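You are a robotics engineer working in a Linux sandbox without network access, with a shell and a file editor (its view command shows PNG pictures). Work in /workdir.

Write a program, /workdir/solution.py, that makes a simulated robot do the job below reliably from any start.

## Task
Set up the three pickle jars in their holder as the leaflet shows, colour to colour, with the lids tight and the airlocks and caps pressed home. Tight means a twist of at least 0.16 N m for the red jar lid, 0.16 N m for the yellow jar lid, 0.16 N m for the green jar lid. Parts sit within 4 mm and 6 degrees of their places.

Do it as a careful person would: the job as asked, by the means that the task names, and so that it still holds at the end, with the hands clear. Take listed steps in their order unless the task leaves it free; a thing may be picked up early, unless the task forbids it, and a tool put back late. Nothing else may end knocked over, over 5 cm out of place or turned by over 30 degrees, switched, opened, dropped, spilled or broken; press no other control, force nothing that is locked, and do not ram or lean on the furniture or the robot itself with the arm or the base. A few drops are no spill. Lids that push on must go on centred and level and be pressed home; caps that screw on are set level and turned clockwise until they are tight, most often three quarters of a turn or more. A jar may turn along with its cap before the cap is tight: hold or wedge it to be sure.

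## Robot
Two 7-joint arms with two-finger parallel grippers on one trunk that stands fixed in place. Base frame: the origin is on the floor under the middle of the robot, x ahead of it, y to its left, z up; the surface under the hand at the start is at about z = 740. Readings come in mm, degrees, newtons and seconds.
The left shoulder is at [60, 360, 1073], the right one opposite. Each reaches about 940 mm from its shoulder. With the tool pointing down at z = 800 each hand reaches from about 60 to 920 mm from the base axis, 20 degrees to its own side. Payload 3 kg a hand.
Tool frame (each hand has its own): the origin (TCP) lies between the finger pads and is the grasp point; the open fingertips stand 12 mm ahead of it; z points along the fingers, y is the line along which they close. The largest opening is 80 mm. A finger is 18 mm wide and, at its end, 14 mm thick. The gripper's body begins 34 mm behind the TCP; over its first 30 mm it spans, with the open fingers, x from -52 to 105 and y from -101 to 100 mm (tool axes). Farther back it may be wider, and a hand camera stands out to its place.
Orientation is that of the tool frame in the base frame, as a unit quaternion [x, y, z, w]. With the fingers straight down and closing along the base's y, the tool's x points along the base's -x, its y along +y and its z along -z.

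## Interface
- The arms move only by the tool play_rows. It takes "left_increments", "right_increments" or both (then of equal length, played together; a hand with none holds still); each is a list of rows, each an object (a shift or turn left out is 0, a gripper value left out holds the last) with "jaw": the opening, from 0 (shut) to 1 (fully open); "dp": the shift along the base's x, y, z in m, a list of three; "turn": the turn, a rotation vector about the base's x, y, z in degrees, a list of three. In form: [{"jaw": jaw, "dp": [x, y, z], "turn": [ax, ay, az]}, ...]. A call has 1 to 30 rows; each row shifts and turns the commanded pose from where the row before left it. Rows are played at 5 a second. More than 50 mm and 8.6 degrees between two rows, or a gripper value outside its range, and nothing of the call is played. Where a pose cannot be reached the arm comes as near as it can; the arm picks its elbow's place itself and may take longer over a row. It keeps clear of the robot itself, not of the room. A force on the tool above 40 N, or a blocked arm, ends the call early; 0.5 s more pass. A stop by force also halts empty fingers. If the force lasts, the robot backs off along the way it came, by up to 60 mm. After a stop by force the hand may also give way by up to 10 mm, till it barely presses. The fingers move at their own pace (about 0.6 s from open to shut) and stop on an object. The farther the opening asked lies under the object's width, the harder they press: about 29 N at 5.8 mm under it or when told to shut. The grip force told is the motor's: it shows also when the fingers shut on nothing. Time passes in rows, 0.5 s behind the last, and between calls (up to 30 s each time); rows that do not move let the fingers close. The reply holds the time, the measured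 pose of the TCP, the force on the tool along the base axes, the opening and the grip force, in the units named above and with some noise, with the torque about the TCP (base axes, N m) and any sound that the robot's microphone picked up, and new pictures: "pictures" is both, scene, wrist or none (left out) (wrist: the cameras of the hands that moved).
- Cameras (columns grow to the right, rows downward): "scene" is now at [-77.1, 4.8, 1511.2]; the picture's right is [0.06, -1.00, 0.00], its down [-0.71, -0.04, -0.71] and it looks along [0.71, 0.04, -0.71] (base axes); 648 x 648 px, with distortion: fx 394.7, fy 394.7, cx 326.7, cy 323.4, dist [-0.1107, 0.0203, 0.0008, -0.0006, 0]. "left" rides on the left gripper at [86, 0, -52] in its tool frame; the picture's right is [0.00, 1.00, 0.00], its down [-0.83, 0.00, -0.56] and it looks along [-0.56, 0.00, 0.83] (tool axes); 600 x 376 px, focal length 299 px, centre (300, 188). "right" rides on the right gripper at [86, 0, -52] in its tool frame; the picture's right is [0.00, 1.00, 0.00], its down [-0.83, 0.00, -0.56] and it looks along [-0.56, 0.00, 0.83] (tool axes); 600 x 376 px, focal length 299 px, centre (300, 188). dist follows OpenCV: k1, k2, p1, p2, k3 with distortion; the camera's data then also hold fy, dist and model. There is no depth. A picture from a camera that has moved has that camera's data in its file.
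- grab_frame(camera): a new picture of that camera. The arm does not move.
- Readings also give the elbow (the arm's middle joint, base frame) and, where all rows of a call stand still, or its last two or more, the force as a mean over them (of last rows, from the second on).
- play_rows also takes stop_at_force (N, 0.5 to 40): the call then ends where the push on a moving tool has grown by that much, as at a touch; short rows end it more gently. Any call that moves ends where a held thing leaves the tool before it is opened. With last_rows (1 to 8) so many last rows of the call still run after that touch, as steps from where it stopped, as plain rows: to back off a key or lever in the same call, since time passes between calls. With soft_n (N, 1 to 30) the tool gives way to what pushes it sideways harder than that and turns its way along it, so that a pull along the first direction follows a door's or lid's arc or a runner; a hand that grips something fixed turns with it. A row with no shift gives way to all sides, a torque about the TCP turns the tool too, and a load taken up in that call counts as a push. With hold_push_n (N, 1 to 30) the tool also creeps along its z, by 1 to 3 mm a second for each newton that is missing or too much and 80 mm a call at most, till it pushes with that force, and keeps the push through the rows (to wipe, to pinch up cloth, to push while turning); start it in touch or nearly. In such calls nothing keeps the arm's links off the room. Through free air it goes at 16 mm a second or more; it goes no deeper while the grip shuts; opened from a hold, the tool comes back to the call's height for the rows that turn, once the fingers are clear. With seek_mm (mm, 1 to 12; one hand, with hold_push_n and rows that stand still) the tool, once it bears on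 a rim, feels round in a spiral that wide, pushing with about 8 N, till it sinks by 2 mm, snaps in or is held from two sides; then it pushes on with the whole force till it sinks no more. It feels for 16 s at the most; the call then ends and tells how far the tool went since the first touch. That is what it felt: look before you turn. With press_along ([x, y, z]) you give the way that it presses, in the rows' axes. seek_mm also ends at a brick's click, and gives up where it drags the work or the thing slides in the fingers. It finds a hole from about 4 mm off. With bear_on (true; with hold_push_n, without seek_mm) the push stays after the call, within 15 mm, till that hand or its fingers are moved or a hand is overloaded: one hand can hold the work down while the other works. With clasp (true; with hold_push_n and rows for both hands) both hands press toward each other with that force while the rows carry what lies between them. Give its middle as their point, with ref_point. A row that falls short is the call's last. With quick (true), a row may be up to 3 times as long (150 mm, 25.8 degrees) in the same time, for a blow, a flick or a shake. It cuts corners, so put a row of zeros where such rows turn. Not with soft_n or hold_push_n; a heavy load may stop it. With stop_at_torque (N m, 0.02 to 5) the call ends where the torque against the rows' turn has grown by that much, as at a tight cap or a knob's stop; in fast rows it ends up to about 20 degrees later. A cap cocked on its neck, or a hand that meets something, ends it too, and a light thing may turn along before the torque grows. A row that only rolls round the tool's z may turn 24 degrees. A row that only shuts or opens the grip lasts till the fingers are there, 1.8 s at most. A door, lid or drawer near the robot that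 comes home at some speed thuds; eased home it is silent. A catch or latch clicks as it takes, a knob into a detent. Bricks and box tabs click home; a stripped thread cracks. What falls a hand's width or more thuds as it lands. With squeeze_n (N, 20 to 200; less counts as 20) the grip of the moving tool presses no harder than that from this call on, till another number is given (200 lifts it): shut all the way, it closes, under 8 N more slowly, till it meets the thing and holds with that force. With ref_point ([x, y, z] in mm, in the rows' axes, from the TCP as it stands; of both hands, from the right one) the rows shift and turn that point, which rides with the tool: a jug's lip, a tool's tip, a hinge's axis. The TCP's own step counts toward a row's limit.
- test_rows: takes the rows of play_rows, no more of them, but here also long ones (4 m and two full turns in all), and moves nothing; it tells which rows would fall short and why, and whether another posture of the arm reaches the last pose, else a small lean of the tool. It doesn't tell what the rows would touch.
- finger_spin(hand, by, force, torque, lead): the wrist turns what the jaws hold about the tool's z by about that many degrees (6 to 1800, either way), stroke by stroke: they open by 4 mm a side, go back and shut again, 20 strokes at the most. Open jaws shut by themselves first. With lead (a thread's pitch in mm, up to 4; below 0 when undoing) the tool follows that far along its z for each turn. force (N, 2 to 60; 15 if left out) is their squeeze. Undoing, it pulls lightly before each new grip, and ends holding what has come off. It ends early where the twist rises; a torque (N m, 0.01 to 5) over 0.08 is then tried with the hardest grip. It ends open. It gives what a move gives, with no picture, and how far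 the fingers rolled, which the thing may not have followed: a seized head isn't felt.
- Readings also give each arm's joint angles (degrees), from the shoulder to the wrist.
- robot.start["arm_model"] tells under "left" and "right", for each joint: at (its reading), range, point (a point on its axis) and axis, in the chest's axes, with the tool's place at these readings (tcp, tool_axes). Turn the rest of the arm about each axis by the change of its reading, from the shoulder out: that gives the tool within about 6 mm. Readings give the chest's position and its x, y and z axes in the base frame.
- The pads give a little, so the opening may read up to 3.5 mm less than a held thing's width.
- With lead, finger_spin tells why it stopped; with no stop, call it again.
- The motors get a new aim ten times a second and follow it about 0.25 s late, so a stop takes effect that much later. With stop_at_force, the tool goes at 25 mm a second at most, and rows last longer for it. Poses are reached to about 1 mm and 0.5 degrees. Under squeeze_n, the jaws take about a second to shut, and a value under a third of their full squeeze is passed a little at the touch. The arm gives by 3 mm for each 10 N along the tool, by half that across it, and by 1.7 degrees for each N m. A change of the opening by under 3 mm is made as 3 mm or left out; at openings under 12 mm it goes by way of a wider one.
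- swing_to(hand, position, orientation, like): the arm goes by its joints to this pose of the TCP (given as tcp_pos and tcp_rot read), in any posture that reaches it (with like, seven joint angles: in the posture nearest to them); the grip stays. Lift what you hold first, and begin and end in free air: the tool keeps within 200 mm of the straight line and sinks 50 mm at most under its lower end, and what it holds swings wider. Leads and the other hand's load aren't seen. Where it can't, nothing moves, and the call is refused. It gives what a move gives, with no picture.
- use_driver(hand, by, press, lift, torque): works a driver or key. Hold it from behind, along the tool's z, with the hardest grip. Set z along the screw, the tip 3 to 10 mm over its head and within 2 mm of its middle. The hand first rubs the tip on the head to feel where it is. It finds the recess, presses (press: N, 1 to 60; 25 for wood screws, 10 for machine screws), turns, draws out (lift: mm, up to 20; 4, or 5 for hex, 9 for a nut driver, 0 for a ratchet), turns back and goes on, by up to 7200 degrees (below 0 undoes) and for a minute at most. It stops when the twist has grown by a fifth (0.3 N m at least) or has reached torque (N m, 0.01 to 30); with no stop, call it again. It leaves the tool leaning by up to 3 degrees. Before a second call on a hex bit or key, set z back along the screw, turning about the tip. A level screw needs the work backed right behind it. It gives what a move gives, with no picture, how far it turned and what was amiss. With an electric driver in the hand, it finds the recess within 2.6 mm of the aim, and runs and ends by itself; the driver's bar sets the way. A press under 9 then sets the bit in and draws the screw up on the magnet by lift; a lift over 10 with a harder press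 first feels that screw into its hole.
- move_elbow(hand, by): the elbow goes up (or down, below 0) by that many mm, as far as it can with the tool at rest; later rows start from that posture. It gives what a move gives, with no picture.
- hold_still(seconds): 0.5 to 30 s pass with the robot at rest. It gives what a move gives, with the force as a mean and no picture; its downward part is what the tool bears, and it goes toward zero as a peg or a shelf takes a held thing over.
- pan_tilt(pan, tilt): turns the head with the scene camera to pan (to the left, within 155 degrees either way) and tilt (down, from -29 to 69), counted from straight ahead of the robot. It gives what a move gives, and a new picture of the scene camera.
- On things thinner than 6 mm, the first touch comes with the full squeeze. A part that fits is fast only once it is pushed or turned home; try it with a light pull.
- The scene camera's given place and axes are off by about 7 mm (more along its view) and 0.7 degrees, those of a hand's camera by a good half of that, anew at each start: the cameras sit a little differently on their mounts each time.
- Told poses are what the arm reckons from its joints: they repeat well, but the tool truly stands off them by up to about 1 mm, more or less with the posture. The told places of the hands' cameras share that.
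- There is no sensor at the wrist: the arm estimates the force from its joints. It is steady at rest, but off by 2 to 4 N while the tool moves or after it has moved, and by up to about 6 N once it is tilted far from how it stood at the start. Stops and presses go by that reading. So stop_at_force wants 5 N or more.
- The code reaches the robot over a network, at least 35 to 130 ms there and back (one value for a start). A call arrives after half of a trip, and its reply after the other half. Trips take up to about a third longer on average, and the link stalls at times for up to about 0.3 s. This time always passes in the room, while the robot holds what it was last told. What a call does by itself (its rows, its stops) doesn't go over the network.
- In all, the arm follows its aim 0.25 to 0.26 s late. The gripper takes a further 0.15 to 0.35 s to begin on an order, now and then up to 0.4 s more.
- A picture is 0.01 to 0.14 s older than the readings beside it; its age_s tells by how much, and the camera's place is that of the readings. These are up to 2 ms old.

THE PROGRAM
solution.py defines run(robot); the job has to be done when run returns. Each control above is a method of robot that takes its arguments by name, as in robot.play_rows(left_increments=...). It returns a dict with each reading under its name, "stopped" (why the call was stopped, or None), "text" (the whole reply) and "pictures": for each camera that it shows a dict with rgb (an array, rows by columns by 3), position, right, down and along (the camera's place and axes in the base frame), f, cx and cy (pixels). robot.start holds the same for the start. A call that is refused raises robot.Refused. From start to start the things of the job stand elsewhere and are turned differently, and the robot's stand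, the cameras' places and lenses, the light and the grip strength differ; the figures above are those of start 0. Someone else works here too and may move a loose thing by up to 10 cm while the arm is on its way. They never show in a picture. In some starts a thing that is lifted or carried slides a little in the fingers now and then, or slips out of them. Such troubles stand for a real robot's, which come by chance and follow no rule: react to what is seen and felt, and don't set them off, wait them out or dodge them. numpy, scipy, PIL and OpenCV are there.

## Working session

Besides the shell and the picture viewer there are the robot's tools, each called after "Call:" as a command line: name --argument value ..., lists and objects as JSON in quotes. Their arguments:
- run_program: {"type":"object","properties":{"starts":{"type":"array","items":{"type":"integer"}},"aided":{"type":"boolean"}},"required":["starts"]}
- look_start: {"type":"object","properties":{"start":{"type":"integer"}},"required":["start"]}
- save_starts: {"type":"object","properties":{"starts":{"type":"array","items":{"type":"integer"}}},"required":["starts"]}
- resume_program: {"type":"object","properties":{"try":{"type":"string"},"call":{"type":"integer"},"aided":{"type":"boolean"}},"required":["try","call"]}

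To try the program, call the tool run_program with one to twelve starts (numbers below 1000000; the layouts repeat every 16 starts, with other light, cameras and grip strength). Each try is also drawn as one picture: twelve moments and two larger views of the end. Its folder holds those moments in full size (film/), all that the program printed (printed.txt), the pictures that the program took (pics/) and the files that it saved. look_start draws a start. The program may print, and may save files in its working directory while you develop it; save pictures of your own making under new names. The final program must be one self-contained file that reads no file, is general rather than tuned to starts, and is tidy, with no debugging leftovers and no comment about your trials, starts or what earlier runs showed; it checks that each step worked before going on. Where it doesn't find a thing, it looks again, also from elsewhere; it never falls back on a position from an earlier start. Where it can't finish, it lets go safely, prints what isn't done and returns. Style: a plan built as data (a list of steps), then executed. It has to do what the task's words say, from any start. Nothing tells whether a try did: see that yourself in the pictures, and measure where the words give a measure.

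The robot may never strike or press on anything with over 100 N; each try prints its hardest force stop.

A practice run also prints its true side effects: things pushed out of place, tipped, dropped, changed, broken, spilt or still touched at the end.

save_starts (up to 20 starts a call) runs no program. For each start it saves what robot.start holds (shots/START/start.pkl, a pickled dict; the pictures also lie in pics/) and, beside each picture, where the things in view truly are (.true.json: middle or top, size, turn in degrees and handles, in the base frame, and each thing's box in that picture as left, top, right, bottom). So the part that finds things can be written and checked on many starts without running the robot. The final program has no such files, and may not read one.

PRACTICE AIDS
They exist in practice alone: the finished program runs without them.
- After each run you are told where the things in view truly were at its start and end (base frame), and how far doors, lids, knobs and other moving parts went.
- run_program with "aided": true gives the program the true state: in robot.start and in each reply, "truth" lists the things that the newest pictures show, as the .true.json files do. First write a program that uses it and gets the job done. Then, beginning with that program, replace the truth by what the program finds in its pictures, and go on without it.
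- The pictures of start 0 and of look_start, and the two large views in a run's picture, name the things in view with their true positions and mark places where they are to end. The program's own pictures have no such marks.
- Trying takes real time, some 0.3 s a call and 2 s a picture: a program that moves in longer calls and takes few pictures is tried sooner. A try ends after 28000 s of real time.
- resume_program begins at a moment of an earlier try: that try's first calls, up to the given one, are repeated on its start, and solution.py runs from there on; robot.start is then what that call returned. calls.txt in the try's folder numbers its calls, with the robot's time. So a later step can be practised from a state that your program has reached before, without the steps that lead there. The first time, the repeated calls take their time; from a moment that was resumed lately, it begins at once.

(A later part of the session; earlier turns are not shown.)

```bash
cd /workdir; cat dev/src/70_job.py dev/h_log.py dev/lg.py dev/ed.py dev/mkresume.py dev/h_resume.py dev/build.sh
```

```text
# ---------------------------------------------------------------- handling the parts

GAP = 10.0                         # how high over its seat a part is lined up
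TOUCH = 8.0                        # N
TWIST = 0.3                        # N m, for the lids
THREAD = 4.0                       # mm a turn
LEAST_TURN = 250.0                 # a lid that is tight sooner than this sits cocked
PRESSES = (29.0, 32.0, 35.0)       # N, for the airlocks and the caps
ATTEMPTS = 8


class Job:
    """The steps of the job, and how to go on when one goes wrong."""

    def __init__(self, robot):
        self.scene = Scene(robot)

    def take(self, part, move):
        """Grip a part and lift it; tells False if it does not lie as the move expects."""
        scene, hand, hold, planned = self.scene, move.hand, move.hold, part.pose
        scene.use(hand)
        hand.open(hold.opening)
        hand.travel(shifted(planned @ hold.tool, UP * HOVER), scene.room())
        for low in (False, True):
            view = hand.look(scene.things)
            there = scene.recheck(part, view) or low and tint_share(part, part.pose[None], view)[0] > 0.6
            if not there or np.any(np.greater(apart(part.pose, planned), (5, 5))):
                if low:
                    hand.rise(HOVER)
                if not there:
                    scene.search(part, [view])
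                return False
            tool = part.pose @ hold.tool
            if not low:
                hand.glide(shifted(tool, UP * 45))
            if apart(hand.pose, tool)[0] > 2.5 and hand.feel(tool, TOUCH) and hand.pose[2, 3] > tool[2, 3] + 2.5:
                self.give_up(hand, part, f"the hand met something over the {part.name}")
        widest = hold.opening - 3 if hold.skew else hold.grip.width + 3
        if not (hand.shut() and hold.grip.width - 4.5 < hand.width < widest):
            hand.open(hold.opening)
            self.give_up(hand, part, f"the fingers did not close on the {part.name} as they should")
        hand.sounds = ""
        hand.carry(part, hold)
        hand.rise(HOVER)
        return True

    def give_up(self, hand, part, why):
        hand.rise(HOVER)
        part.lose()
        raise Trouble(why)

    def let_go(self, hand, opening):
        hand.open(opening)
        hand.rise(HOVER)
        return hand.look(self.scene.things)

    def set_down(self, hand, spot):
        """Put the part in the hand down on the table, and see where it comes to rest."""
        scene, part, tool = self.scene, hand.held, spot @ hand.hold.tool
        hand.travel(shifted(tool, UP * 30), scene.room())
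        hand.feel(shifted(tool, -UP * 6), TOUCH)
        part.pose = spot
        view = self.let_go(hand, hand.hold.opening)
        if not scene.recheck(part, view):
            scene.search(part, [view])

    def line_up(self, hand):
        """Bring the part in the hand right over its seat; returns the tool's pose that seats it."""
        scene, part, side = self.scene, hand.held, None
        for _ in range(6):
            side = side or scene.planner(part).side(hand, hand.hold)
            if np.isinf(side.cost):
                raise Trouble(f"the {part.name} cannot be seated as it is held")
            aim = scene.home(part) @ side.spot @ hand.hold.tool
            hand.travel(shifted(aim, UP * (part.shape.seat.depth + GAP)), scene.room())
            view = hand.look(scene.things)
            found = in_fingers(part, view)
            if matches(found, view):
                part.pose = found.pose
                hand.carry(part, hand.hold)
            elif part.kind != "weight":
                raise Trouble(f"the {part.name} does not show in the fingers as it should")
            if not scene.recheck_holder(view):
                side = None
                continue
            host = scene.hosts(part)[-1]
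            if host.kind in ("jar", "lid"):
                host.pose = at_height(fitted(host, [view], SEATED, (3, 2, 2)).pose, host.pose[2, 3])
            tool = scene.home(part) @ side.spot @ hand.hold.tool
            if np.all(np.less(apart(tool, aim), (2.5, 2.5))):
                return tool
            if np.any(np.greater(apart(tool, aim), (8, 8))):
                side = None
        raise Trouble(f"the {part.name} could not be lined up with its seat")

    def lower(self, hand, tool):
        """Lower the part in the hand into its seat; tells whether it went in."""
        part = hand.held
        seat = part.shape.seat
        hand.glide(shifted(tool, UP * (seat.depth + 3)))
        if part.kind == "weight":
            tips = apply(tool, finger_points(hand.width))[:, 2].min()
            tool = shifted(tool, UP * (self.scene.hosts(part)[-1].points[:, 2].max() + 1 - tips))
            hand.feel(tool, TOUCH, 3)
        else:
            hand.feel(shifted(tool, -UP * 3), TOUCH, 3)
        if hand.pose[2, 3] > tool[2, 3] + seat.proud:
            hand.play([{}] * 2, hold_push_n=TOUCH, seek_mm=4, press_along=[0, 0, -1])
        return hand.pose[2, 3] <= tool[2, 3] + seat.proud

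    def seat(self, hand):
        """Put the part in the hand into its seat, pressing it home if it snaps in."""
        scene, part = self.scene, hand.held
        for _ in range(3):
            tool = self.line_up(hand)
            if self.lower(hand, tool):
                break
            hand.rise(tool[2, 3] + part.shape.seat.depth + GAP - hand.pose[2, 3])
        else:
            raise Trouble(f"the {part.name} does not go into its seat")
        if part.kind in ("airlock", "cap") and "snap" not in hand.sounds:
            hand.push(PRESSES[0])
        part.pose, part.placed, part.fast = tool @ hand.grasp, True, "snap" in hand.sounds
        view = self.let_go(hand, hand.hold.opening)
        if not part.fast and not scene.shows_seated(part, view):
            scene.search(part)

    def relay(self, part, move):
        if self.take(part, move):
            self.set_down(move.hand, move.spot)

    def bring(self, part):
        """Get a part into its seat, by way of the table where that takes another grip."""
        for _ in range(8):
            if part.placed:
                return
            move = self.scene.planner(part).choose()
            if np.isinf(move.cost):
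                raise Trouble(f"no way was found to bring the {part.name} to its seat")
            if move.spot is not None:
                self.relay(part, move)
            elif self.take(part, move):
                self.seat(move.hand)
        raise Trouble(f"the {part.name} did not reach its seat")

    def come_over(self, part, height, opening):
        """Bring a hand over a seated part; returns it and its pose with the TCP so high over the part's foot."""
        scene = self.scene
        hold = Hold(part.shape.grips[0], pose_of(UP * height, pointing()), opening, 0)
        move = cheapest(scene.planner(part).side(hand, hold) for hand in scene.hands)
        if np.isinf(move.cost):
            raise Trouble(f"no hand gets over the {part.name}")
        scene.use(move.hand)
        move.hand.open(opening)
        move.hand.travel(shifted(scene.home(part) @ move.spot @ hold.tool, UP * 30), scene.room())
        if not scene.recheck_holder(move.hand.look(scene.things)):
            raise Trouble("the holder has been moved")
        return move.hand, replace(hold, tool=move.spot @ hold.tool)

    def tighten(self, lid):
        """Turn a lid till it is tight; one that jams high on the neck is taken off and set on anew."""
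        scene = self.scene
        hand, hold = self.come_over(lid, 18.5, 76)
        hand.feel(scene.home(lid) @ hold.tool, TOUCH)
        rolled, stopped = 0.0, None
        while not stopped and rolled < 1000:
            stopped = hand.call("finger_spin", hand=hand.name, by=540, force=25, torque=TWIST, lead=THREAD)
            rolled += max(hand.readings["fingers rolled"], 90)
        view = self.let_go(hand, hold.opening)
        height = fitted(lid.at(scene.home(lid)), [view], UP_THE_NECK).pose[2, 3] - scene.home(lid)[2, 3]
        if not scene.shows_seated(lid, view):
            scene.search(lid)
        elif "torque" in (stopped or "") and (rolled > LEAST_TURN or height < 2):
            lid.fast = True
        else:
            self.unscrew(hand, hold, lid, rolled)

    def unscrew(self, hand, hold, lid, rolled):
        """Undo a lid and seat it again."""
        tool = self.scene.home(lid) @ hold.tool
        hand.travel(shifted(tool, UP * 30), self.scene.room())
        hand.feel(tool, TOUCH)
        hand.call("finger_spin", hand=hand.name, by=-rolled - 90, force=25, torque=2 * TWIST, lead=-THREAD)
        hand.shut()
        lid.pose, lid.placed = hand.pose @ inverse(pose_of(UP * 13.5, pointing())), False
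        hand.carry(lid, hold)
        if hand.feel(shifted(hand.pose, UP * 20), TOUCH, 2):
            lid.placed = True
            self.let_go(hand, hold.opening)
            raise Trouble(f"the {lid.name} does not come off")
        self.seat(hand)

    def press_home(self, part):
        """Press on a part's top with the fingertips till it snaps in, or bears the hardest push at home."""
        hand, hold = self.come_over(part, part.shape.height + 12, 12)
        tool, hand.sounds = self.scene.home(part) @ hold.tool, ""
        hand.feel(shifted(tool, -UP * 3), TOUCH, 3)
        for force in PRESSES[1:]:
            if "snap" not in hand.sounds:
                hand.push(force)
        home = "snap" in hand.sounds or abs(hand.pose[2, 3] - tool[2, 3]) < 2.5
        hand.rise(HOVER)
        if home:
            part.fast = True
        else:
            self.scene.search(part)

    # The steps of the plan.

    def survey(self):
        self.scene.survey()

    def make_room(self):
        """Fetch forward the parts that will be hard to get at once the holder is filled."""
        scene = self.scene
        hemmed = [part for part in scene.parts.values() if scene.planner_in_turn(part).difficulty > 2 * EASY]
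        for _ in range(3 * len(hemmed)):
            gains = [(scene.planner(part).difficulty, scene.planner_in_turn(part).difficulty, part) for part in hemmed]
            gains = [(now, part) for now, later, part in gains if later > max(now + 1, 2 * EASY)]
            if not gains:
                break
            part = min(gains, key=lambda gain: gain[0])[1]
            move = scene.planner(part).detour(scene.planner_in_turn(part))
            if np.isinf(move.cost):
                hemmed.remove(part)
            else:
                self.relay(part, move)

    def set_in(self, part):
        self.bring(part)
        part.fast = True

    def screw_on(self, lid):
        self.bring(lid)
        if not lid.fast:
            self.tighten(lid)

    def push_on(self, part):
        self.bring(part)
        if not part.fast:
            self.press_home(part)

    def inspect(self):
        """Look at the finished jars; a cap that does not show in its seat is searched for."""
        scene = self.scene
        point = scene.holder.middle + UP * 150
        views = scene.look_round(scene.watcher(point), point, INSPECTION)
        for colour in COLOURS:
            cap = scene.parts["cap", colour]
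            if not any(scene.shows_seated(cap, view) for view in views):
                scene.search(cap)

    # Going on after a trouble.

    def empty_hands(self):
        """Put down what the hands hold; what is already in its seat is left there."""
        for hand in self.scene.hands:
            part = hand.held
            if part is None:
                continue
            off = (part.pose - self.scene.home(part))[:3, 3]
            if np.linalg.norm(off[:2]) < 6 and off[2] < part.shape.seat.proud + 1:
                part.lose()
                self.let_go(hand, hand.hold.opening)
                continue
            move = self.scene.planner(part).put_away(hand, hand.hold)
            if np.isinf(move.cost):
                raise Trouble(f"there is no place to put the {part.name} down")
            self.set_down(hand, move.spot)

    def attempt(self, words, *actions):
        """Do some actions; tells whether they went through without a trouble."""
        try:
            for action in actions:
                action()
        except Trouble as trouble:
            print(f"{words}: {trouble}")
            return False
        return True

    def withdraw(self):
        """Let go of everything and take the hands clear."""
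        for _ in range(3):
            self.attempt("let go", self.empty_hands)
            if all([self.attempt("withdraw", partial(self.scene.park, hand)) for hand in self.scene.hands]):
                return


# ---------------------------------------------------------------- the plan

@dataclass(frozen=True)
class Step:
    words: str
    action: Callable
    parts: tuple = ()


STAGES = {
    "jar": ("stand the {} jar in its pocket", Job.set_in),
    "weight": ("put a weight into the {} jar", Job.set_in),
    "lid": ("screw the {} lid on tight", Job.screw_on),
    "airlock": ("press the {} airlock into its lid", Job.push_on),
    "cap": ("press the {} cap onto its airlock", Job.push_on),
}

PLAN = [Step("find the things", Job.survey),
        Step("fetch forward what the jars would hem in", Job.make_room),
        *[Step(STAGES[kind][0].format(colour), STAGES[kind][1], ((kind, colour),)) for kind, colour in ORDER],
        Step("look the jars over", Job.inspect)]


def run(robot):
    job, tries, finished = Job(robot), Counter(), set()
    scene = job.scene

    def undone():
        return [step for step in PLAN
                if step not in finished or not all(scene.parts[key].fast for key in step.parts)]

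    while undone() and tries[undone()[0]] < ATTEMPTS:
        step = undone()[0]
        tries[step] += 1
        mend = [job.empty_hands, scene.find_lost] if finished else []
        if job.attempt(step.words, *mend, partial(step.action, job, *[scene.parts[key] for key in step.parts])):
            finished.add(step)
    job.withdraw()
    print("Not done: " + "; ".join(step.words for step in undone()) if undone() else "All three jars are set up.")


# ======== development logging (not part of the final program)
import pickle,time,traceback
LOG=[]; STATE={'t':0,'n':0}; TRACE=[]
def say(*a): TRACE.append(' '.join(['%6.1f #%d'%(STATE['t'],STATE['n']),*map(str,a)]))
_print=print
def print(*a):
    say('!!',*a); _print(str(a[0])[:160] if len(a)==1 and 'Traceback' not in str(a[0]) else ' '.join(map(str,a)))
    if 'nowhere' in str(a[0]) or 'passed its limit' in str(a[0]):
        STATE['bad']=STATE.get('bad',0)+1
        if STATE['bad']>=2: STATE['most']=0
def f3(v): return '(%s)'%','.join('%.1f'%x for x in v)
def err(t,view):
    if t.pose is None: return 'none'
    c=[x for x in getattr(view,'truth',None) or [] if x['name'].split()[-1]==t.kind and (t.kind in('weight','holder') or x['name'].startswith(t.colour))]
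    s='%s ag %.2f/%d'%(t.name,*agreement(t,view))
    if not c: return s+' at '+f3(t.middle)
< truncated lines 348-373 >
...v.told,tool=v.tool,opening=v.opening,focal=v.focal,centre=v.centre,hand=h.name,truth=v.truth,tag=v.tag,held=h.held and h.held.key,things={t.key:(t.pose,t.placed) for t in v.things}))
wrap(Hand,'look',_look)
wrap(Hand,'vault',before=lambda h,*a:say('   VAULT',h.name))
wrap(Hand,'feel',lambda h,r,p,f,*a:say('    feel',f,'touch' if r else 'free',f3((h.pose-p)[:3,3]),'z %.1f'%h.pose[2,3]))
wrap(Hand,'shut',lambda h,r:say('    shut',h.width,h.readings[h.name+'_gripper_force']))
wrap(Scene,'recheck',lambda S,r,p,v:say('   recheck',r,err(p,v)))
wrap(Scene,'recheck_holder',lambda S,r,v:say('   holder',r,err(S.holder,v)))
wrap(Scene,'search',lambda S,r,t,*a:say('   found',t.name,f3(t.middle),'lean %.0f'%lean(t.pose),'placed'*t.placed),lambda S,t,*a:say('   SEARCH',t.name))
wrap(Job,'take',before=lambda J,p,m:say('  take',p.name,f3(p.middle),m.hand.name,'slant %.0f skew %d cost %.1f'%(m.hold.slant,m.hold.skew,m.cost),'' if m.spot is None else 'to %s lean %.0f'%(f3(m.spot[:3,3]),lean(m.spot))))
_if=in_fingers
def in_fingers(t,v):
    r=_if(t,v); a,b=inverse(v.tool)@t.pose,inverse(v.tool)@r.pose; STATE['v']=v
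    say('   grasp',err(r,v),'change',f3(apply(b,t.shape.middle)-apply(a,t.shape.middle)),f3(rotation_vector(b[:3,:3]@a[:3,:3].T))); return r
wrap(Job,'line_up',lambda J,r,h:say('   lined',err(J.scene.hosts(h.held)[-1],STATE['v']),'off',f3((r-h.pose)[:2,3]),'z %.1f'%r[2,3]))
wrap(Job,'let_go',lambda J,v,h,o:STATE.update(v=v))
wrap(Job,'seat',lambda J,r,h:say('   seated',err(STATE['p'],STATE['v']),'fast',STATE['p'].fast),lambda J,h:STATE.update(p=h.held))
wrap(Scene,'shows_seated',lambda S,r,p,v:say('   shows',r,err(fitted(p.at(S.home(p)),[v],(1,1,5,.01,.01,.01)),v)))
wrap(Job,'attempt',before=lambda J,w,*a:say('STEP',w))
wrap(Job,'__init__',lambda J,r,robot:STATE.update(job=J))
_run=run
def run(robot):
    t=time.process_time()
    try: _run(Spy(robot))
    except BaseException: print(traceback.format_exc()[-700:])
    J=STATE['job']
    pickle.dump(dict(views=LOG,eyes={h.name:(h.eye.mount,h.eye.table) for h in J.scene.hands}),open('log.pkl','wb'))
    print('cpu %.0f'%(time.process_time()-t),'views',len(LOG),'calls',STATE['n'],'t',STATE['t'])
    open('trace.txt','w').write('\n'.join(TRACE)+'\n')
# load the views of a logged try
from sol import *
import pickle,glob,sys
from ev3 import crop,sheet
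def load(run):
    f=glob.glob(f'/workdir/runs/{run}*/log.pkl')[0]; D=pickle.load(open(f,'rb')); eyes={}
    for h,(m,t) in D['eyes'].items(): eyes[h]=Eye(); eyes[h].mount=m; eyes[h].table=t
    V=[]
    for d in D['views']:
        M=d['told']; T=[Thing(k,c,p,pl) for (k,c),(p,pl) in d['things'].items()]
        v=View(dict(rgb=d['rgb'],right=M[:3,0],down=M[:3,1],along=M[:3,2],position=M[:3,3],f=d['focal'],cx=d['centre'][0],cy=d['centre'][1]),eyes[d['hand']],d['tool'],d['opening'],T)
        v.n=d['n']; v.truth=d['truth']; v.tag=d['tag']; v.held=d['held']; v.T={t.key:t for t in T}; v.hand=d['hand']; V.append(v)
    return V
def show(v,things=(),k=1.0):
    im=v.rgb.copy()
    for t in things:
        if t.pose is None: continue
        P,_,e=edge_errors(t,v,2)
        for p,x in zip(v.project(P),e): cv2.circle(im,tuple(int(round(z)) for z in p),1,(0,0,255) if abs(x)<1.2 else (255,0,255),-1)
    im=cv2.resize(im[::-1,::-1],None,fx=k,fy=k,interpolation=cv2.INTER_AREA); cv2.putText(im,'#%d %s'%(v.n,v.tag[-1]),(4,14),0,.5,(255,255,255),1); return im
if __name__=='__main__':
    V=load(sys.argv[1]); ns=[int(x) for x in sys.argv[2:]]
    sheet([show(v,[v.T[v.held]] if v.held else []) for v in V if v.n in ns],min(3,len(ns)))
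def sub(p,*pairs):
    p='/workdir/dev/src/'+p if '/' not in p else p; s=open(p).read()
    for a,b in pairs:
        assert s.count(a)==1,(p,a,s.count(a)); s=s.replace(a,b)
    open(p,'w').write(s)
def swap(p,start,end,new):
    p='/workdir/dev/src/'+p if '/' not in p else p; s=open(p).read()
    assert s.count(start)==1,(start,s.count(start)); a=s.index(start); b=s.index(end,a+1) if end else len(s)
    open(p,'w').write(s[:a]+new+s[b:])
# python3 dev/mkresume.py RUN START N  -> dev/h_resume.py that takes up the state of the view at call N (resume at N-1)
import sys,pickle,glob
run,start,n=sys.argv[1],int(sys.argv[2]),int(sys.argv[3])
D=pickle.load(open(glob.glob(f'/workdir/runs/{run}*/log.pkl')[0],'rb')); d=[d for d in D['views'] if d['n']==n][0]
S=pickle.load(open(f'/workdir/shots/{start}/start.pkl','rb')); S.pop('pictures',None)
pickle.dump((D['eyes'],d['things'],S),open('/workdir/dev/resume.pkl','wb'))
open('/workdir/dev/h_resume.py','w').write('''
import base64
_eyes,_things,STATE['start']=pickle.loads(base64.b64decode(%r))
STATE['n']=%d
def _survey(S):
    for h in S.hands: h.eye.mount,h.eye.table=_eyes[h.name]
    for t in S.things:
        t.pose,t.placed=_things[t.key]; t.fast=t.placed
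    for k in ORDER:
        if S.parts[k].placed: S.parts[k].pose=S.home(S.parts[k])
Scene.survey=_survey
'''%(__import__('base64').b64encode(pickle.dumps((D['eyes'],d['things'],S))),n-1))

import base64
_eyes,_things,STATE['start']=pickle.loads(base64.b64decode(b'gASVwRsAAAAAAAB9lCiMBGxlZnSUjBZudW1weS5fY29yZS5tdWx0aWFycmF5lIwMX3JlY29uc3RydWN0lJOUjAVudW1weZSMB25kYXJyYXmUk5RLAIWUQwFilIeUUpQoSwFLBEsEhpRoBYwFZHR5cGWUk5SMAmY4lImIh5RSlChLA4wBPJROTk5K/////0r/////SwB0lGKJQ4A+NwJB1v7vP18Da+vTwmC/UOu7aIUgkb+CN0mnmtoTQFp5hXxFD2E/FL3cjPb/7z8Pou7YiLZhP3fdf4yPQ+u/96ZrdlcfkT86zoej7/5hvxQvt73V/u8/1MjxPGWc278AAAAAAAAAAAAAAAAAAAAAAAAAAAAAAAAAAAAAAADwP5R0lGJoBGgHSwCFlGgJh5RSlChLAUsDhZRoDowCZjSUiYiHlFKUKEsDaBJOTk5K/////0r/////SwB0lGKJQwwA9WY+QO3Pvgahm0CUdJRihpSMBXJpZ2h0lGgEaAdLAIWUaAmHlFKUKEsBSwRLBIaUaBGJQ4BJfO2Zt//vP1MZxGMa8IA/8r7MaBdHSj/JyuhWaD3zP21Zx92W8YC/ADTNpar/7z/XO9WgnnptP8ZJQo6UzvI/E0yKXSlNSb8ceujdRYhtv4wDUb/x/+8/OObItrN7F0AAAAAAAAAAAAAAAAAAAAAAAAAAAAAAAAAAAAAAAADwP5R0lGJoBGgHSwCFlGgJh5RSlChLAUsDhZRoHIlDDCh2aT6IN86+RhqcQJR0lGKGlHV9lCiMBmhvbGRlcpROhpRoBGgHSwCFlGgJh5RSlChLAUsESwSGlGgRiUOAEXGLmxiC77/F8BRr4FrGPyskgZ7IzfA+J+XqGK2VgUB9/Yls4FrGv7USZ5oYgu+/yPGsK8UBEb8A0kwB6/YhwAHmc9idqNI+s6b6b656Eb/lHc3+///vP886fJz5H4dAAAAAAAAAAAAAAAAAAAAAAAAAAAAAAAAAAAAAAAAA8D+UdJRiiYaUjARyYWNrlE6GlGgEaAdLAIWUaAmHlFKUKEsBSwRLBIaUaBGJQ4AWzyOhomdtP5WtZH3y/++/AU/dc6Vd4r51esjV2qOIQN+IZn3y/+8/ABCgmKJnbT+jADEovbHdPkXX4FesymzA4H5r7e+P3b4X4RRSQmvivgtJ9////+8/Thz8J/8fh0AAAAAAAAAAAAAAAAAAAAAAAAAAAAAAAAAAAAAAAADwP5R0lGKJhpSMB2xlYWZsZXSUToaUaARoB0sAhZRoCYeUUpQoSwFLBEsEhpRoEYlDgARMf1QF/+8/z+i5MQeqjz8sIZtEAudavgAylsdXuIpAkaSsMQeqj7+FqXRUBf/vP6T7QK9XF+o+/ES4q6jJU0B8uDTCBC6NPixQlw9WFuq+/lz1////7z8WSqg+ASCHQAAAAAAAAAAAAAAAAAAAAAAAAAAAAAAAAAAAAAAAAPA/lHSUYomGlIwDamFylIwGeWVsbG93lIaUaARoB0sAhZRoCYeUUpQoSwFLBEsEhpRoEYlDgOgLYeYZgu+/8SCGRsNaxj8m7fNR4S3vPhNPqWLzmIFA+xLXR8Naxr/m/hflGYLvvxJcR1lcAxK/6cCdtXSqIsCW6+usoCHGPrBts4O9ahK/dVas/v//7z+EEk2P+WeHQAAAAAAAAAAAAAAAAAAAAAAAAAAAAAAAAAAAAAAAAPA/lHSUYoiGlGhLjANyZWSUhpRoBGgHSwCFlGgJh5RSlChLAUsESwSGlGgRiUOAmdnoZB5bxr9OTfbbFYLvv1Du3sET+PI+kgh8Eh+AhEBMoK/aFYLvP1GXtmYeW8a/atAFEOH/Eb9lSXM38zsdQA0Mq+YWjRI/GhBXsxFp2D4oh6X+///vP6Eit7j4Z4dAAAAAAAAAAAAAAAAAAAAAAAAAAAAAAAAAAAAAAAAA8D+UdJRiiIaUaEuMBWdyZWVulIaUaARoB0sAhZRoCYeUUpQoSwFLBEsEhpRoEYlDgCcXqRkYgu+/JP4b3Otaxj80f8/zGM7wPiUO/aUBTX1AI4ST3etaxr/5WnsYGILvv0VIH0fcRRG/23HDtcu5OcA6cdlye+vRPuJ9wUC9vRG/B//D/v//7z+9Dd54+meHQAAAAAAAAAA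AAAAAAAAAAAAAAAAAAAAAAAAAAAAAAPA/lHSUYoiGlIwGd2VpZ2h0lGhMhpRoBGgHSwCFlGgJh5RSlChLAUsESwSGlGgRiUOALSkXKMwU7j/LRr1hDdTVP9A0/YAXIvE+tbYuKfaagUBZHs9fDdTVv1mmLyfMFO4/P29COTzlEb9Wof0mkNciwD6bTgOSQgS/FP7ZsRm5Dj8FaK3+///vP5FOs435B4pAAAAAAAAAAAAAAAAAAAAAAAAAAAAAAAAAAAAAAAAA8D+UdJRiiIaUaGdoVYaUaARoB0sAhZRoCYeUUpQoSwFLBEsEhpRoEYlDgAzh1hXPFO4/LGHSPP3T1T+0YxY/06/xPpUdNU+7gIRA+WrqOv3T1b/sF/0UzxTuP0p85lUUiRG/4RucTrIxHUBRGaYtS0YEv79EovOw8w0/3vS4/v//7z/77xq5+AeKQAAAAAAAAAAAAAAAAAAAAAAAAAAAAAAAAAAAAAAAAPA/lHSUYoiGlGhnaF6GlGgEaAdLAIWUaAmHlFKUKEsBSwRLBIaUaBGJQ4BvCgGqQhvbP5g5jr3z/Ow/GgsetzOJ8D6IXA1ms1F9QM10aLzz/Oy/niseqkIb2z+HagIRAKUQv/ttcXc4tznALhMaci3UEL8OxSV3EHDqPqDe2f7//+8/qcE0ePoHikAAAAAAAAAAAAAAAAAAAAAAAAAAAAAAAAAAAAAAAADwP5R0lGKIhpSMA2xpZJRoTIaUaARoB0sAhZRoCYeUUpQoSwFLBEsEhpRoEYlDgILZSTvLFO4/r84jexLU1T8f7fNR4S3vPgsi6Zz2mIFA8dpIeRLU1b9wAFc6yxTuPw1dR1lcAxK/sDy8Zy+uIsB/rP3AZp0Dv6ns520eNQ8/fFas/v//7z946SmP+beKQAAAAAAAAAAAAAAAAAAAAAAAAAAAAAAAAAAAAAAAAPA/lHSUYoiGlGiAaFWGlGgEaAdLAIWUaAmHlFKUKEsBSwRLBIaUaBGJQ4BrTfbbFYLvP5fZ6GQeW8a/wu3ewRP48j61H9j/IoCEQGiXtmYeW8Y/aKCv2hWC7z8mzwUQ4f8RvwCnQkR/NB1A7Q1XsxFp2L6FDavmFo0SP06Hpf7//+8/H0WTuPi3ikAAAAAAAAAAAAAAAAAAAAAAAAAAAAAAAAAAAAAAAADwP5R0lGKIhpRogGhehpRoBGgHSwCFlGgJh5RSlChLAUsESwSGlGgRiUOATR/3xxN+6D87cNyLGJjkvxNxz/MYzvA+GWNTmwhNfUCz35aLGJjkPyPfwsYTfug/X0ofR9xFEb+YzhBxlbs5wPDqyG5Cmv8+buSYpT3ZDz8M/8P+///vP6RXvXj6t4pAAAAAAAAAAAAAAAAAAAAAAAAAAAAAAAAAAAAAAAAA8D+UdJRiiIaUjAdhaXJsb2NrlGhMhpRoBGgHSwCFlGgJh5RSlChLAUsESwSGlGgRiUOA6EdJmHRYlL5M7+fYOfTnP2xNquzRN+U/3aMAM90ai0ACcICs0/uXPttPquzRN+U/TOzn2Dn0578dciMRHHV0wCP8/////++/ogvCpcCHRT53VaqxlXGfvp9mohYAoIdAAAAAAAAAAAAAAAAAAAAAAAAAAAAAAAAAAAAAAAAA8D+UdJRiiYaUaJloVYaUaARoB0sAhZRoCYeUUpQoSwFLBEsEhpRoEYlDgGKSWu8Gg7Q+9iGZwaQFyj9jc19S7VTvv83u8W7k6IJAnZHqUR2GkT4/jl9S7VTvv2AKmcGkBcq/Kj9BvPJtdsCA5P/////vv9RPHuOslj6+bFBUuV/5tL4zF8RnAKCHQAAAAAAAAAAAAAAAAAAAAAAAAAAAAAAAAAAAAAAAAPA/lHSUYomGlGiZaF6GlGgEaAdLAIWUaAmHlFKUKEsBSwRLBIaUaBGJQ4BAYATpHsqHPjBWtbgSeey/LEX/u4E13b9bNkePSv+GQJmgTzNKr5a+mkf/u4E13b/uU7W4EnnsP+hEx0xdDH3Acf3/////778E3W6e7IQtvkpBPdHxnJm+e0vyuv+fh0AAAAAAAAAAAAAAAAAAAAAAAAAAAAAAAAAAAAAAAADwP5R0lGKJhpSMA2NhcJRoTIaUaARoB0sAhZRoCYeUUpQoSwFLBEsEhpRoEYlDgDAw8xoo4O8/WnenzM2Mtj9SVrP4Vqh8PiFHa8yNZ4NAPn+nzM2Mtr/ELvMaKODvP8auM2/jy5M+aIhUPTeZZkCFsSq0LpJ1vnte9v++WZS+Rf7/////7z8AAAAAACCHQAAAAAAAAAAAAAAAAAAAAAAAAAAAAAAAAAAAAAAAAPA/lHSUYomGlGiyaFWGlGgEaAdLAIWUaAmHlFKUKEsBSwRLBIaUaBGJQ4Cq+P/////vP9DezoP1QFm9Hng27F6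ppb7FcnyAMqB7QJ2urI10+Ge9VNL/////7z+cc970MAi7vljvHJref2rAiW427F6ppT6Hdd70MAi7Pv7K/////+8/S3nGJ/8fh0AAAAAAAAAAAAAAAAAAAAAAAAAAAAAAAAAAAAAAAADwP5R0lGKJhpRosmhehpRoBGgHSwCFlGgJh5RSlChLAUsESwSGlGgRiUOATDDzGijg7z+YfKfMzYy2P7eqdgiSCWm+dzXMELMhf0AEe6fMzYy2vyIw8xoo4O8/LLOMI4TVfT74SxmUMhVkQHLRxg0sMm4+siXMDoidfL6+///////vPwAAAAAAIIdAAAAAAAAAAAAAAAAAAAAAAAAAAAAAAAAAAAAAAAAA8D+UdJRiiYaUdX2UKIwHc3RvcHBlZJROjAR0ZXh0lFi3AgAAdDogMC4wCmxlZnRfdGNwX3BvczogWzQ1OS4wLCAyNTIuMSwgMTAwOS40XQpsZWZ0X3RjcF9yb3Q6IFswLjAsIDEuMCwgMC4wLCAtMC4wMDFdCmxlZnRfZnRfZm9yY2U6IFswLjAsIDAuMCwgMC4wXQpsZWZ0X3RvcnF1ZTogWzAuMCwgMC4wLCAwLjBdCmxlZnRfd2lkdGg6IDgwLjAKbGVmdF9ncmlwcGVyX2ZvcmNlOiAwLjEKbGVmdF9qb2ludCBhbmdsZXM6IFs3LjksIC0xOC43LCA3LjIsIDE0OC4zLCAzLjAsIDUwLjMsIDEyLjldCmxlZnRfZWxib3c6IFszNS4wLCAzNTMuMSwgMTM5OS4wXQpyaWdodF90Y3BfcG9zOiBbNDkyLjksIC0yMjkuMSwgMTAzOC44XQpyaWdodF90Y3Bfcm90OiBbMC4wMDEsIDEuMCwgMC4wLCAtMC4wMDFdCnJpZ2h0X2Z0X2ZvcmNlOiBbMC4wLCAwLjAsIDAuMF0KcmlnaHRfdG9ycXVlOiBbMC4wLCAwLjAsIDAuMF0KcmlnaHRfd2lkdGg6IDgwLjAKcmlnaHRfZ3JpcHBlcl9mb3JjZTogMC4xCnJpZ2h0X2pvaW50IGFuZ2xlczogWzkuMCwgLTE0LjIsIDcuNiwgMTM5LjMsIDIuMywgNTQuOSwgMTUuMl0KcmlnaHRfZWxib3c6IFs2MC4wLCAtMzQ4LjksIDEzOTkuMF0KY2hlc3QgcG9zaXRpb246IFswLjEsIC0wLjEsIDEwNzMuMV0KY2hlc3QgYXhlczogW1sxLjAsIC0wLjAwMDIsIDAuMF0sIFswLjAwMDIsIDEuMCwgMC4wXSwgWzAuMCwgMC4wLCAxLjBdXQpoZWFkIHBhbiwgdGlsdDogWzMuMiwgNDUuMV2UjAF0lEcAAAAAAAAAAIwMbGVmdF90Y3BfcG9zlF2UKEdAfLAAAAAAAEdAb4MzMzMzM0dAj4szMzMzM2WMDGxlZnRfdGNwX3JvdJRdlChHAAAAAAAAAABHP/AAAAAAAABHAAAAAAAAAABHv1BiTdLxqfxljA1sZWZ0X2Z0X2ZvcmNllF2UKEcAAAAAAAAAAEcAAAAAAAAAAEcAAAAAAAAAAGWMC2xlZnRfdG9ycXVllF2UKEcAAAAAAAAAAEcAAAAAAAAAAEcAAAAAAAAAAGWMCmxlZnRfd2lkdGiUR0BUAAAAAAAAjBJsZWZ0X2dyaXBwZXJfZm9yY2WURz+5mZmZmZmajBFsZWZ0X2pvaW50IGFuZ2xlc5RdlChHQB+ZmZmZmZpHwDKzMzMzMzNHQBzMzMzMzM1HQGKJmZmZmZpHQAgAAAAAAABHQEkmZmZmZmZHQCnMzMzMzM1ljApsZWZ0X2VsYm93lF2UKEdAQYAAAAAAAEdAdhGZmZmZmkdAldwAAAAAAGWMDXJpZ2h0X3RjcF9wb3OUXZQoR0B+zmZmZmZmR8BsozMzMzMzR0CQOzMzMzMzZYwNcmlnaHRfdGNwX3JvdJRdlChHP1BiTdLxqfxHP/AAAAAAAABHAAAAAAAAAABHv1BiTdLxqfxljA5yaWdodF9mdF9mb3JjZZRdlChHAAAAAAAAAABHAAAAAAAAAABHAAAAAAAAAABljAxyaWdodF90b3JxdWWUXZQoRwAAAAAAAAAARwAAAAAAAAAARwAAAAAAAAAAZYwLcmlnaHRfd2lkdGiUR0BUAAAAAAAAjBNyaWdodF9ncmlwcGVyX2ZvcmNllEc/uZmZmZmZmowScmlnaHRfam9pbnQgYW5nbGVzlF2UKEdAIgAAAAAAAEfALGZmZmZmZkdAHmZmZmZmZkdAYWmZmZmZmkdAAmZmZmZmZkdAS3MzMzMzM0dALmZmZmZmZmWMC3JpZ2h0X2VsYm93lF2UKEdATgAAAAAAAEfAdc5mZmZmZkdAldwAAAAAAGWMDmNoZXN0IHBvc2l0aW9ulF2UKEc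/uZmZmZmZmke/uZmZmZmZmkdAkMRmZmZmZmWMCmNoZXN0IGF4ZXOUXZQoXZQoRz/wAAAAAAAAR78qNuLrHEMtRwAAAAAAAAAAZV2UKEc/Kjbi6xxDLUc/8AAAAAAAAEcAAAAAAAAAAGVdlChHAAAAAAAAAABHAAAAAAAAAABHP/AAAAAAAABlZYwOaGVhZCBwYW4sIHRpbHSUXZQoR0AJmZmZmZmaR0BGjMzMzMzNZYwJYXJtX21vZGVslH2UKIwEbGVmdJR9lCiMAmF0lF2UKEdAH6PXCj1wpEfAMrCj1wo9cUdAHNcKPXCj10dAYorhR64Ue0dAB9cKPXCj10dASSj1wo9cKUdAKcKPXCj1w2WMBXJhbmdllF2UKF2UKEfAZIAAAAAAAEdAZIAAAAAAAGVdlChHwFjAAAAAAABHQFjAAAAAAABlXZQoR8BkgAAAAAAAR0BkgAAAAAAAZV2UKEdAGAAAAAAAAEdAZcAAAAAAAGVdlChHwGSAAAAAAABHQGSAAAAAAABlXZQoR8BAgAAAAAAAR0BmYAAAAAAAZV2UKEfAaiAAAAAAAEdAXcAAAAAAAGVljAVwb2ludJRdlChdlChHQE4AAAAAAABHQHaAAAAAAABHAAAAAAAAAABlXZQoR0BOAAAAAAAAR0B2gAAAAAAARwAAAAAAAAAAZV2UKEfARCZmZmZmZkdAd15mZmZmZkdAcrTMzMzMzWVdlChHQEGAAAAAAABHQHYQAAAAAABHQHRZmZmZmZplXZQoR0B3VmZmZmZmR0Bw+ZmZmZmaR0Bh7MzMzMzNZV2UKEdAd1ZmZmZmZkdAcPmZmZmZmkdAYezMzMzMzWVdlChHQHyxmZmZmZpHQG+DMzMzMzNHQEImZmZmZmZlZYwEYXhpc5RdlChdlChHAAAAAAAAAABHAAAAAAAAAABHv/AAAAAAAABlXZQoRz/BnOB19v0iRz/vsi0OVgQZRwAAAAAAAAAAZV2UKEc/1FHrhR64Uke/ppRGc4HX3Ee/7k92X9itrGVdlChHP9BE0BOpKjBHP+7r7fpD/l1HP6SVGCqZML5lXZQoR7/n/lyR0U48Rz/F1jiGWUr1Rz/kdSVGCqZMZV2UKEc/zGp++dsi0Uc/7zMzMzMzM0c/Kjbi6xxDLWVdlChHP019v0h/y5JHvzo24uscQy1HP/AAAAAAAABlZYwGc2xpZGVzlF2UKImJiYmJiYlljAN0Y3CUXZQoR0B8sAAAAAAAR0BvhmZmZmZmR8BP2ZmZmZmaZYwJdG9vbF9heGVzlF2UKF2UKEe/8AAAAAAAAEe/TX2/SH/Lkkc/UGJN0vGp/GVdlChHv019v0h/y5JHP/AAAAAAAABHPzo24uscQy1lXZQoR79Nfb9If8uSRz86NuLrHEMtR7/wAAAAAAAAZWV1jAVyaWdodJR9lCho+V2UKEdAIgo9cKPXCkfALHCj1wo9cUdAHlHrhR64UkdAYWgAAAAAAEdAAj1wo9cKPUdAS3cKPXCj10dALkzMzMzMzWVo+12UKF2UKEfAZIAAAAAAAEdAZIAAAAAAAGVdlChHwFjAAAAAAABHQFjAAAAAAABlXZQoR8BkgAAAAAAAR0BkgAAAAAAAZV2UKEdAGAAAAAAAAEdAZcAAAAAAAGVdlChHwGSAAAAAAABHQGSAAAAAAABlXZQoR8BAgAAAAAAAR0BmYAAAAAAAZV2UKEfAaiAAAAAAAEdAXcAAAAAAAGVlagQBAABdlChdlChHQE4AAAAAAABHwHaAAAAAAABHAAAAAAAAAABlXZQoR0BOAAAAAAAAR8B2gAAAAAAARwAAAAAAAAAAZV2UKEfAMLMzMzMzM0fAd0MzMzMzM0dAcyTMzMzMzWVdlChHQE3zMzMzMzNHwHXQAAAAAABHQHRmZmZmZmZlXZQoR0B5gZmZmZmaR8BvfMzMzMzNR0BlnMzMzMzNZV2UKEdAeYGZmZmZmkfAb3zMzMzMzUdAZZzMzMzMzWVdlChHQH7QAAAAAABHwGygAAAAAABHQFBzMzMzMzNlZWoNAQAAXZQoXZQoRwAAAAAAAAAARwAAAAAAAAAARz/wAAAAAAAAZV2UKEe/xBIFvAGjbkc/75prULDyfEcAAAAAAAAAAGVdlChHv88QyylenhtHv6O2RaHKwINHP+8EgW8AaNxlXZQoR7/SB19v0h/zRz/usCDEm6XjR7+glruYx+KCZV2UKEc/6UYKpkwvg0c/yzZ6D5CWvEe/4mmtQsPJ72VdlChHv9CgkC3gDRtHP+7nA6+36RBHPyo24uscQy1lXZQoR79QYk3S8an8R78aNuLrHEMtR7/wAAAAAAAAZWVqFgEAAF2UKImJiYmJiYllahgBAABdlChHQH7OZmZmZmZHwGygAAAAAABHwEE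ZmZmZmZplahoBAABdlChdlChHv/AAAAAAAABHP1vaURnOB19HP1BiTdLxqfxlXZQoRz9b2lEZzgdfRz/wAAAAAAAAR78aNuLrHEMtZV2UKEe/UGJN0vGp/Ee/Gjbi6xxDLUe/8AAAAAAAAGVldXV1h5Qu'))
STATE['n']=350
def _survey(S):
    for h in S.hands: h.eye.mount,h.eye.table=_eyes[h.name]
    for t in S.things:
        t.pose,t.placed=_things[t.key]; t.fast=t.placed
    for k in ORDER:
        if S.parts[k].placed: S.parts[k].pose=S.home(S.parts[k])
Scene.survey=_survey
#!/bin/sh
cd /workdir; cat dev/src/*.py > solution.py; cp solution.py dev/sol.py
[ -n "$1" ] && for f in "$@"; do cat dev/$f.py >> solution.py; done
python3 -m py_compile solution.py
```

```bash
cd /workdir; sed -n 12,50p dev/h_log.py | cut -c1-330; echo; grep -n -B14 -A6 '!!' runs/018_start106/trace.txt | head -90 | cut -c1-220
```

```text
        if STATE['bad']>=2: STATE['most']=0
def f3(v): return '(%s)'%','.join('%.1f'%x for x in v)
def err(t,view):
    if t.pose is None: return 'none'
    c=[x for x in getattr(view,'truth',None) or [] if x['name'].split()[-1]==t.kind and (t.kind in('weight','holder') or x['name'].startswith(t.colour))]
    s='%s ag %.2f/%d'%(t.name,*agreement(t,view))
    if not c: return s+' at '+f3(t.middle)
    x=min(c,key=lambda x:np.linalg.norm(t.middle-x['centre']))
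    return s+' err %s lean %.1f/%s'%(f3(t.middle-x['centre']),lean(t.pose),x.get('tilt'))
def wrap(cls,name,after=None,before=None):
    old=getattr(cls,name)
    def new(self,*a,**k):
        if before: before(self,*a,**k)
        r=old(self,*a,**k)
        if after: after(self,r,*a,**k)
        return r
    setattr(cls,name,new)
class Enough(BaseException): pass
class Spy:
    def __init__(s,robot): s.r=robot; s.start={**STATE.get('start',{}),**robot.start}; s.Refused=robot.Refused
    def __getattr__(s,n):
        def f(**k):
            if STATE['n']>STATE.get('most',1300): raise Enough()
            STATE['n']+=1; r=getattr(s.r,n)(**k); STATE['t']=r.get('t',STATE['t']); STATE['truth']=r.get('truth')
            h=[l for l in r['text'].splitlines() if l.startswith('heard')]
            if h: say('   ',h)
            if n=='finger_spin' or 'seek_mm' in k: say('   ',n,[l for l in r['text'].splitlines() if not l.startswith(('left_','right_','chest','head ','t:','truth','left joints','right joints'))][:5],r[k.get('hand') and k['hand']+'_tcp_pos' or [x for x in k if 'incr' in x][0].split('_')[0]+'_tcp_pos'])
            elif r.get('stopped') and 'as was asked' not in r['stopped']: say('    STOP',n,r['stopped'][:150])
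            return r
        return f
def _look(h,v,*a):
    v.truth=STATE.get('truth'); v.tag=[f.name for f in traceback.extract_stack()[-6:-2]]
    LOG.append(dict(n=STATE['n'],rgb=v.rgb,told=v.told,tool=v.tool,opening=v.opening,focal=v.focal,centre=v.centre,hand=h.name,truth=v.truth,tag=v.tag,held=h.held and h.held.key,things={t.key:(t.pose,t.placed) for t in v.things}))
wrap(Hand,'look',_look)
wrap(Hand,'vault',before=lambda h,*a:say('   VAULT',h.name))
wrap(Hand,'feel',lambda h,r,p,f,*a:say('    feel',f,'touch' if r else 'free',f3((h.pose-p)[:3,3]),'z %.1f'%h.pose[2,3]))
wrap(Hand,'shut',lambda h,r:say('    shut',h.width,h.readings[h.name+'_gripper_force']))
wrap(Scene,'recheck',lambda S,r,p,v:say('   recheck',r,err(p,v)))
wrap(Scene,'recheck_holder',lambda S,r,v:say('   holder',r,err(S.holder,v)))

123- 487.3 #335    shows True green lid ag 0.96/186 err (-0.3,0.3,-0.8) lean 0.0/0
124- 487.3 #335    seated green lid ag 0.11/185 err (-0.7,1.2,-5.5) lean 0.0/0 fast False
125- 489.3 #339    holder True holder ag 0.50/154 err (-3.8,-0.7,-0.0) lean 0.0/0
126- 491.5 #340     feel 8.0 free (-0.4,-0.5,-0.5) z 873.0
127- 539.2 #341     finger_spin ['fingers rolled: 454.0', 'strokes: 5', 'stopped: the twist at the wrist rose to the torque asked for'] [619.7, -106.4, 867.4]
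128- 541.4 #344    shows True green lid ag 0.99/187 err (-1.1,0.1,-0.0) lean 0.0/0
129- 541.4 #344 STEP press the yellow airlock into its lid
130- 541.4 #344   take yellow airlock (504.0,-130.1,756.0) left slant 95 skew 0 cost 11.8 to (395.0,160.0,756.0) lean 90
131- 570.0 #353    recheck True yellow airlock ag 0.84/184 err (0.3,1.1,-0.0) lean 90.0/90
132- 573.4 #355     feel 8.0 free (-0.6,-0.2,0.1) z 756.1
133- 573.4 #356    recheck True yellow airlock ag 0.48/202 err (1.0,1.4,-0.0) lean 90.0/90
134- 575.3 #357     shut 31.0 28.8
135- 580.6 #361     ['heard: thud']
136- 580.6 #361     STOP play_rows stopped in row 13 (left hand): the held thing left the tool; the commanded pose is now the measured one
137: 580.6 #361 !! press the yellow airlock into its lid: the yellow airlock slipped out of the fingers
138- 580.6 #361 STEP press the yellow airlock into its lid
139- 580.6 #361    SEARCH yellow airlock
140- 621.5 #386    found yellow airlock (442.3,171.0,756.0) lean 90 
141- 621.5 #386   take yellow airlock (442.3,171.0,756.0) left slant 65 skew 0 cost 6.6 
142- 629.8 #392    recheck True yellow airlock ag 0.95/174 err (-0.6,0.7,-0.0) lean 90.0/90
143- 633.2 #394     feel 8.0 free (0.2,-0.3,-0.7) z 755.3
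--
169- 742.6 #451     feel 8.0 touch (0.8,0.7,3.5) z 928.8
170- 746.2 #452     ['heard: snap']
171- 746.2 #452     feel 29.0 touch (0.3,-0.5,27.7) z 927.5
172- 748.1 #455    seated red airlock ag 0.00/103 err (-1.5,-0.7,0.0) lean 0.0/0 fast True
173- 748.1 #455 STEP press the green airlock into its lid
174- 748.1 #455   take green airlock (503.4,-59.2,756.0) right slant 90 skew -50 cost 11.6 to (411.8,208.2,756.0) lean 90
175- 780.9 #464    recheck True green airlock ag 0.94/138 err (-1.1,0.4,-0.0) lean 90.0/90
176- 784.9 #466     feel 8.0 free (-0.4,-0.0,-0.1) z 755.9
177- 784.9 #467    recheck True green airlock ag 0.52/110 err (-1.3,0.5,-0.0) lean 90.0/90
178- 786.4 #468     shut 31.5 29.0
179- 794.4 #473     feel 8.0 touch (-1.0,0.6,6.1) z 755.7
180- 796.7 #476    recheck False green airlock ag 0.03/138 err (-27.0,-11.0,0.0) lean 90.0/90
181- 796.7 #476    SEARCH green airlock
182- 796.7 #479    VAULT right
183: 798.6 #480 !! press the green airlock into its lid: the right arm fell short of its aim
184- 798.6 #480 STEP press the green airlock into its lid
185- 798.6 #480    SEARCH green airlock
186- 798.6 #483    VAULT right
187: 801.6 #484 !! press the green airlock into its lid: the right arm fell short of its aim
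188- 801.6 #484 STEP press the green airlock into its lid
189- 801.6 #484    SEARCH green airlock
190- 801.6 #487    VAULT right
191: 802.7 #488 !! press the green airlock into its lid: the right arm fell short of its aim
192- 802.7 #488 STEP press the green airlock into its lid
193- 802.7 #488    SEARCH green airlock
194- 802.7 #491    VAULT right
195: 803.8 #492 !! press the green airlock into its lid: the right arm fell short of its aim
196- 803.8 #492 STEP press the green airlock into its lid
197- 803.8 #492    SEARCH green airlock
198- 803.8 #495    VAULT right
199: 804.9 #496 !! press the green airlock into its lid: the right arm fell short of its aim
200- 804.9 #496 STEP press the green airlock into its lid
201- 804.9 #496    SEARCH green airlock
202- 804.9 #499    VAULT right
203: 806.0 #500 !! press the green airlock into its lid: the right arm fell short of its aim
204- 806.0 #500 STEP press the green airlock into its lid
205- 806.0 #500    SEARCH green airlock
206- 806.0 #503    VAULT right
207: 807.1 #504 !! press the green airlock into its lid: the right arm fell short of its aim
208- 807.1 #504 STEP press the green airlock into its lid
209- 807.1 #504    SEARCH green airlock
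210- 807.1 #507    VAULT right
211: 808.2 #508 !! press the green airlock into its lid: the right arm fell short of its aim
212- 808.2 #508 STEP let go
213- 808.2 #508 STEP withdraw
214- 808.2 #508 STEP withdraw
215- 808.2 #511    VAULT right
216: 809.2 #512 !! withdraw: the right arm fell short of its aim
217- 809.2 #512 STEP let go
218- 809.2 #512 STEP withdraw
219- 809.2 #512 STEP withdraw
220- 809.2 #515    VAULT right
221: 810.3 #516 !! withdraw: the right arm fell short of its aim
222- 810.3 #516 STEP let go
223- 810.3 #516 STEP withdraw
224- 810.3 #516 STEP withdraw
225- 810.3 #519    VAULT right
226: 811.4 #520 !! withdraw: the right arm fell short of its aim
227: 811.4 #520 !! Not done: press the green airlock into its lid; press the yellow cap onto its airlock; press the red cap onto its airlock; press the green cap onto its airlock; look the jars over
228: 811.4 #520 !! cpu 119 views 88 calls 520 t 811.4
```

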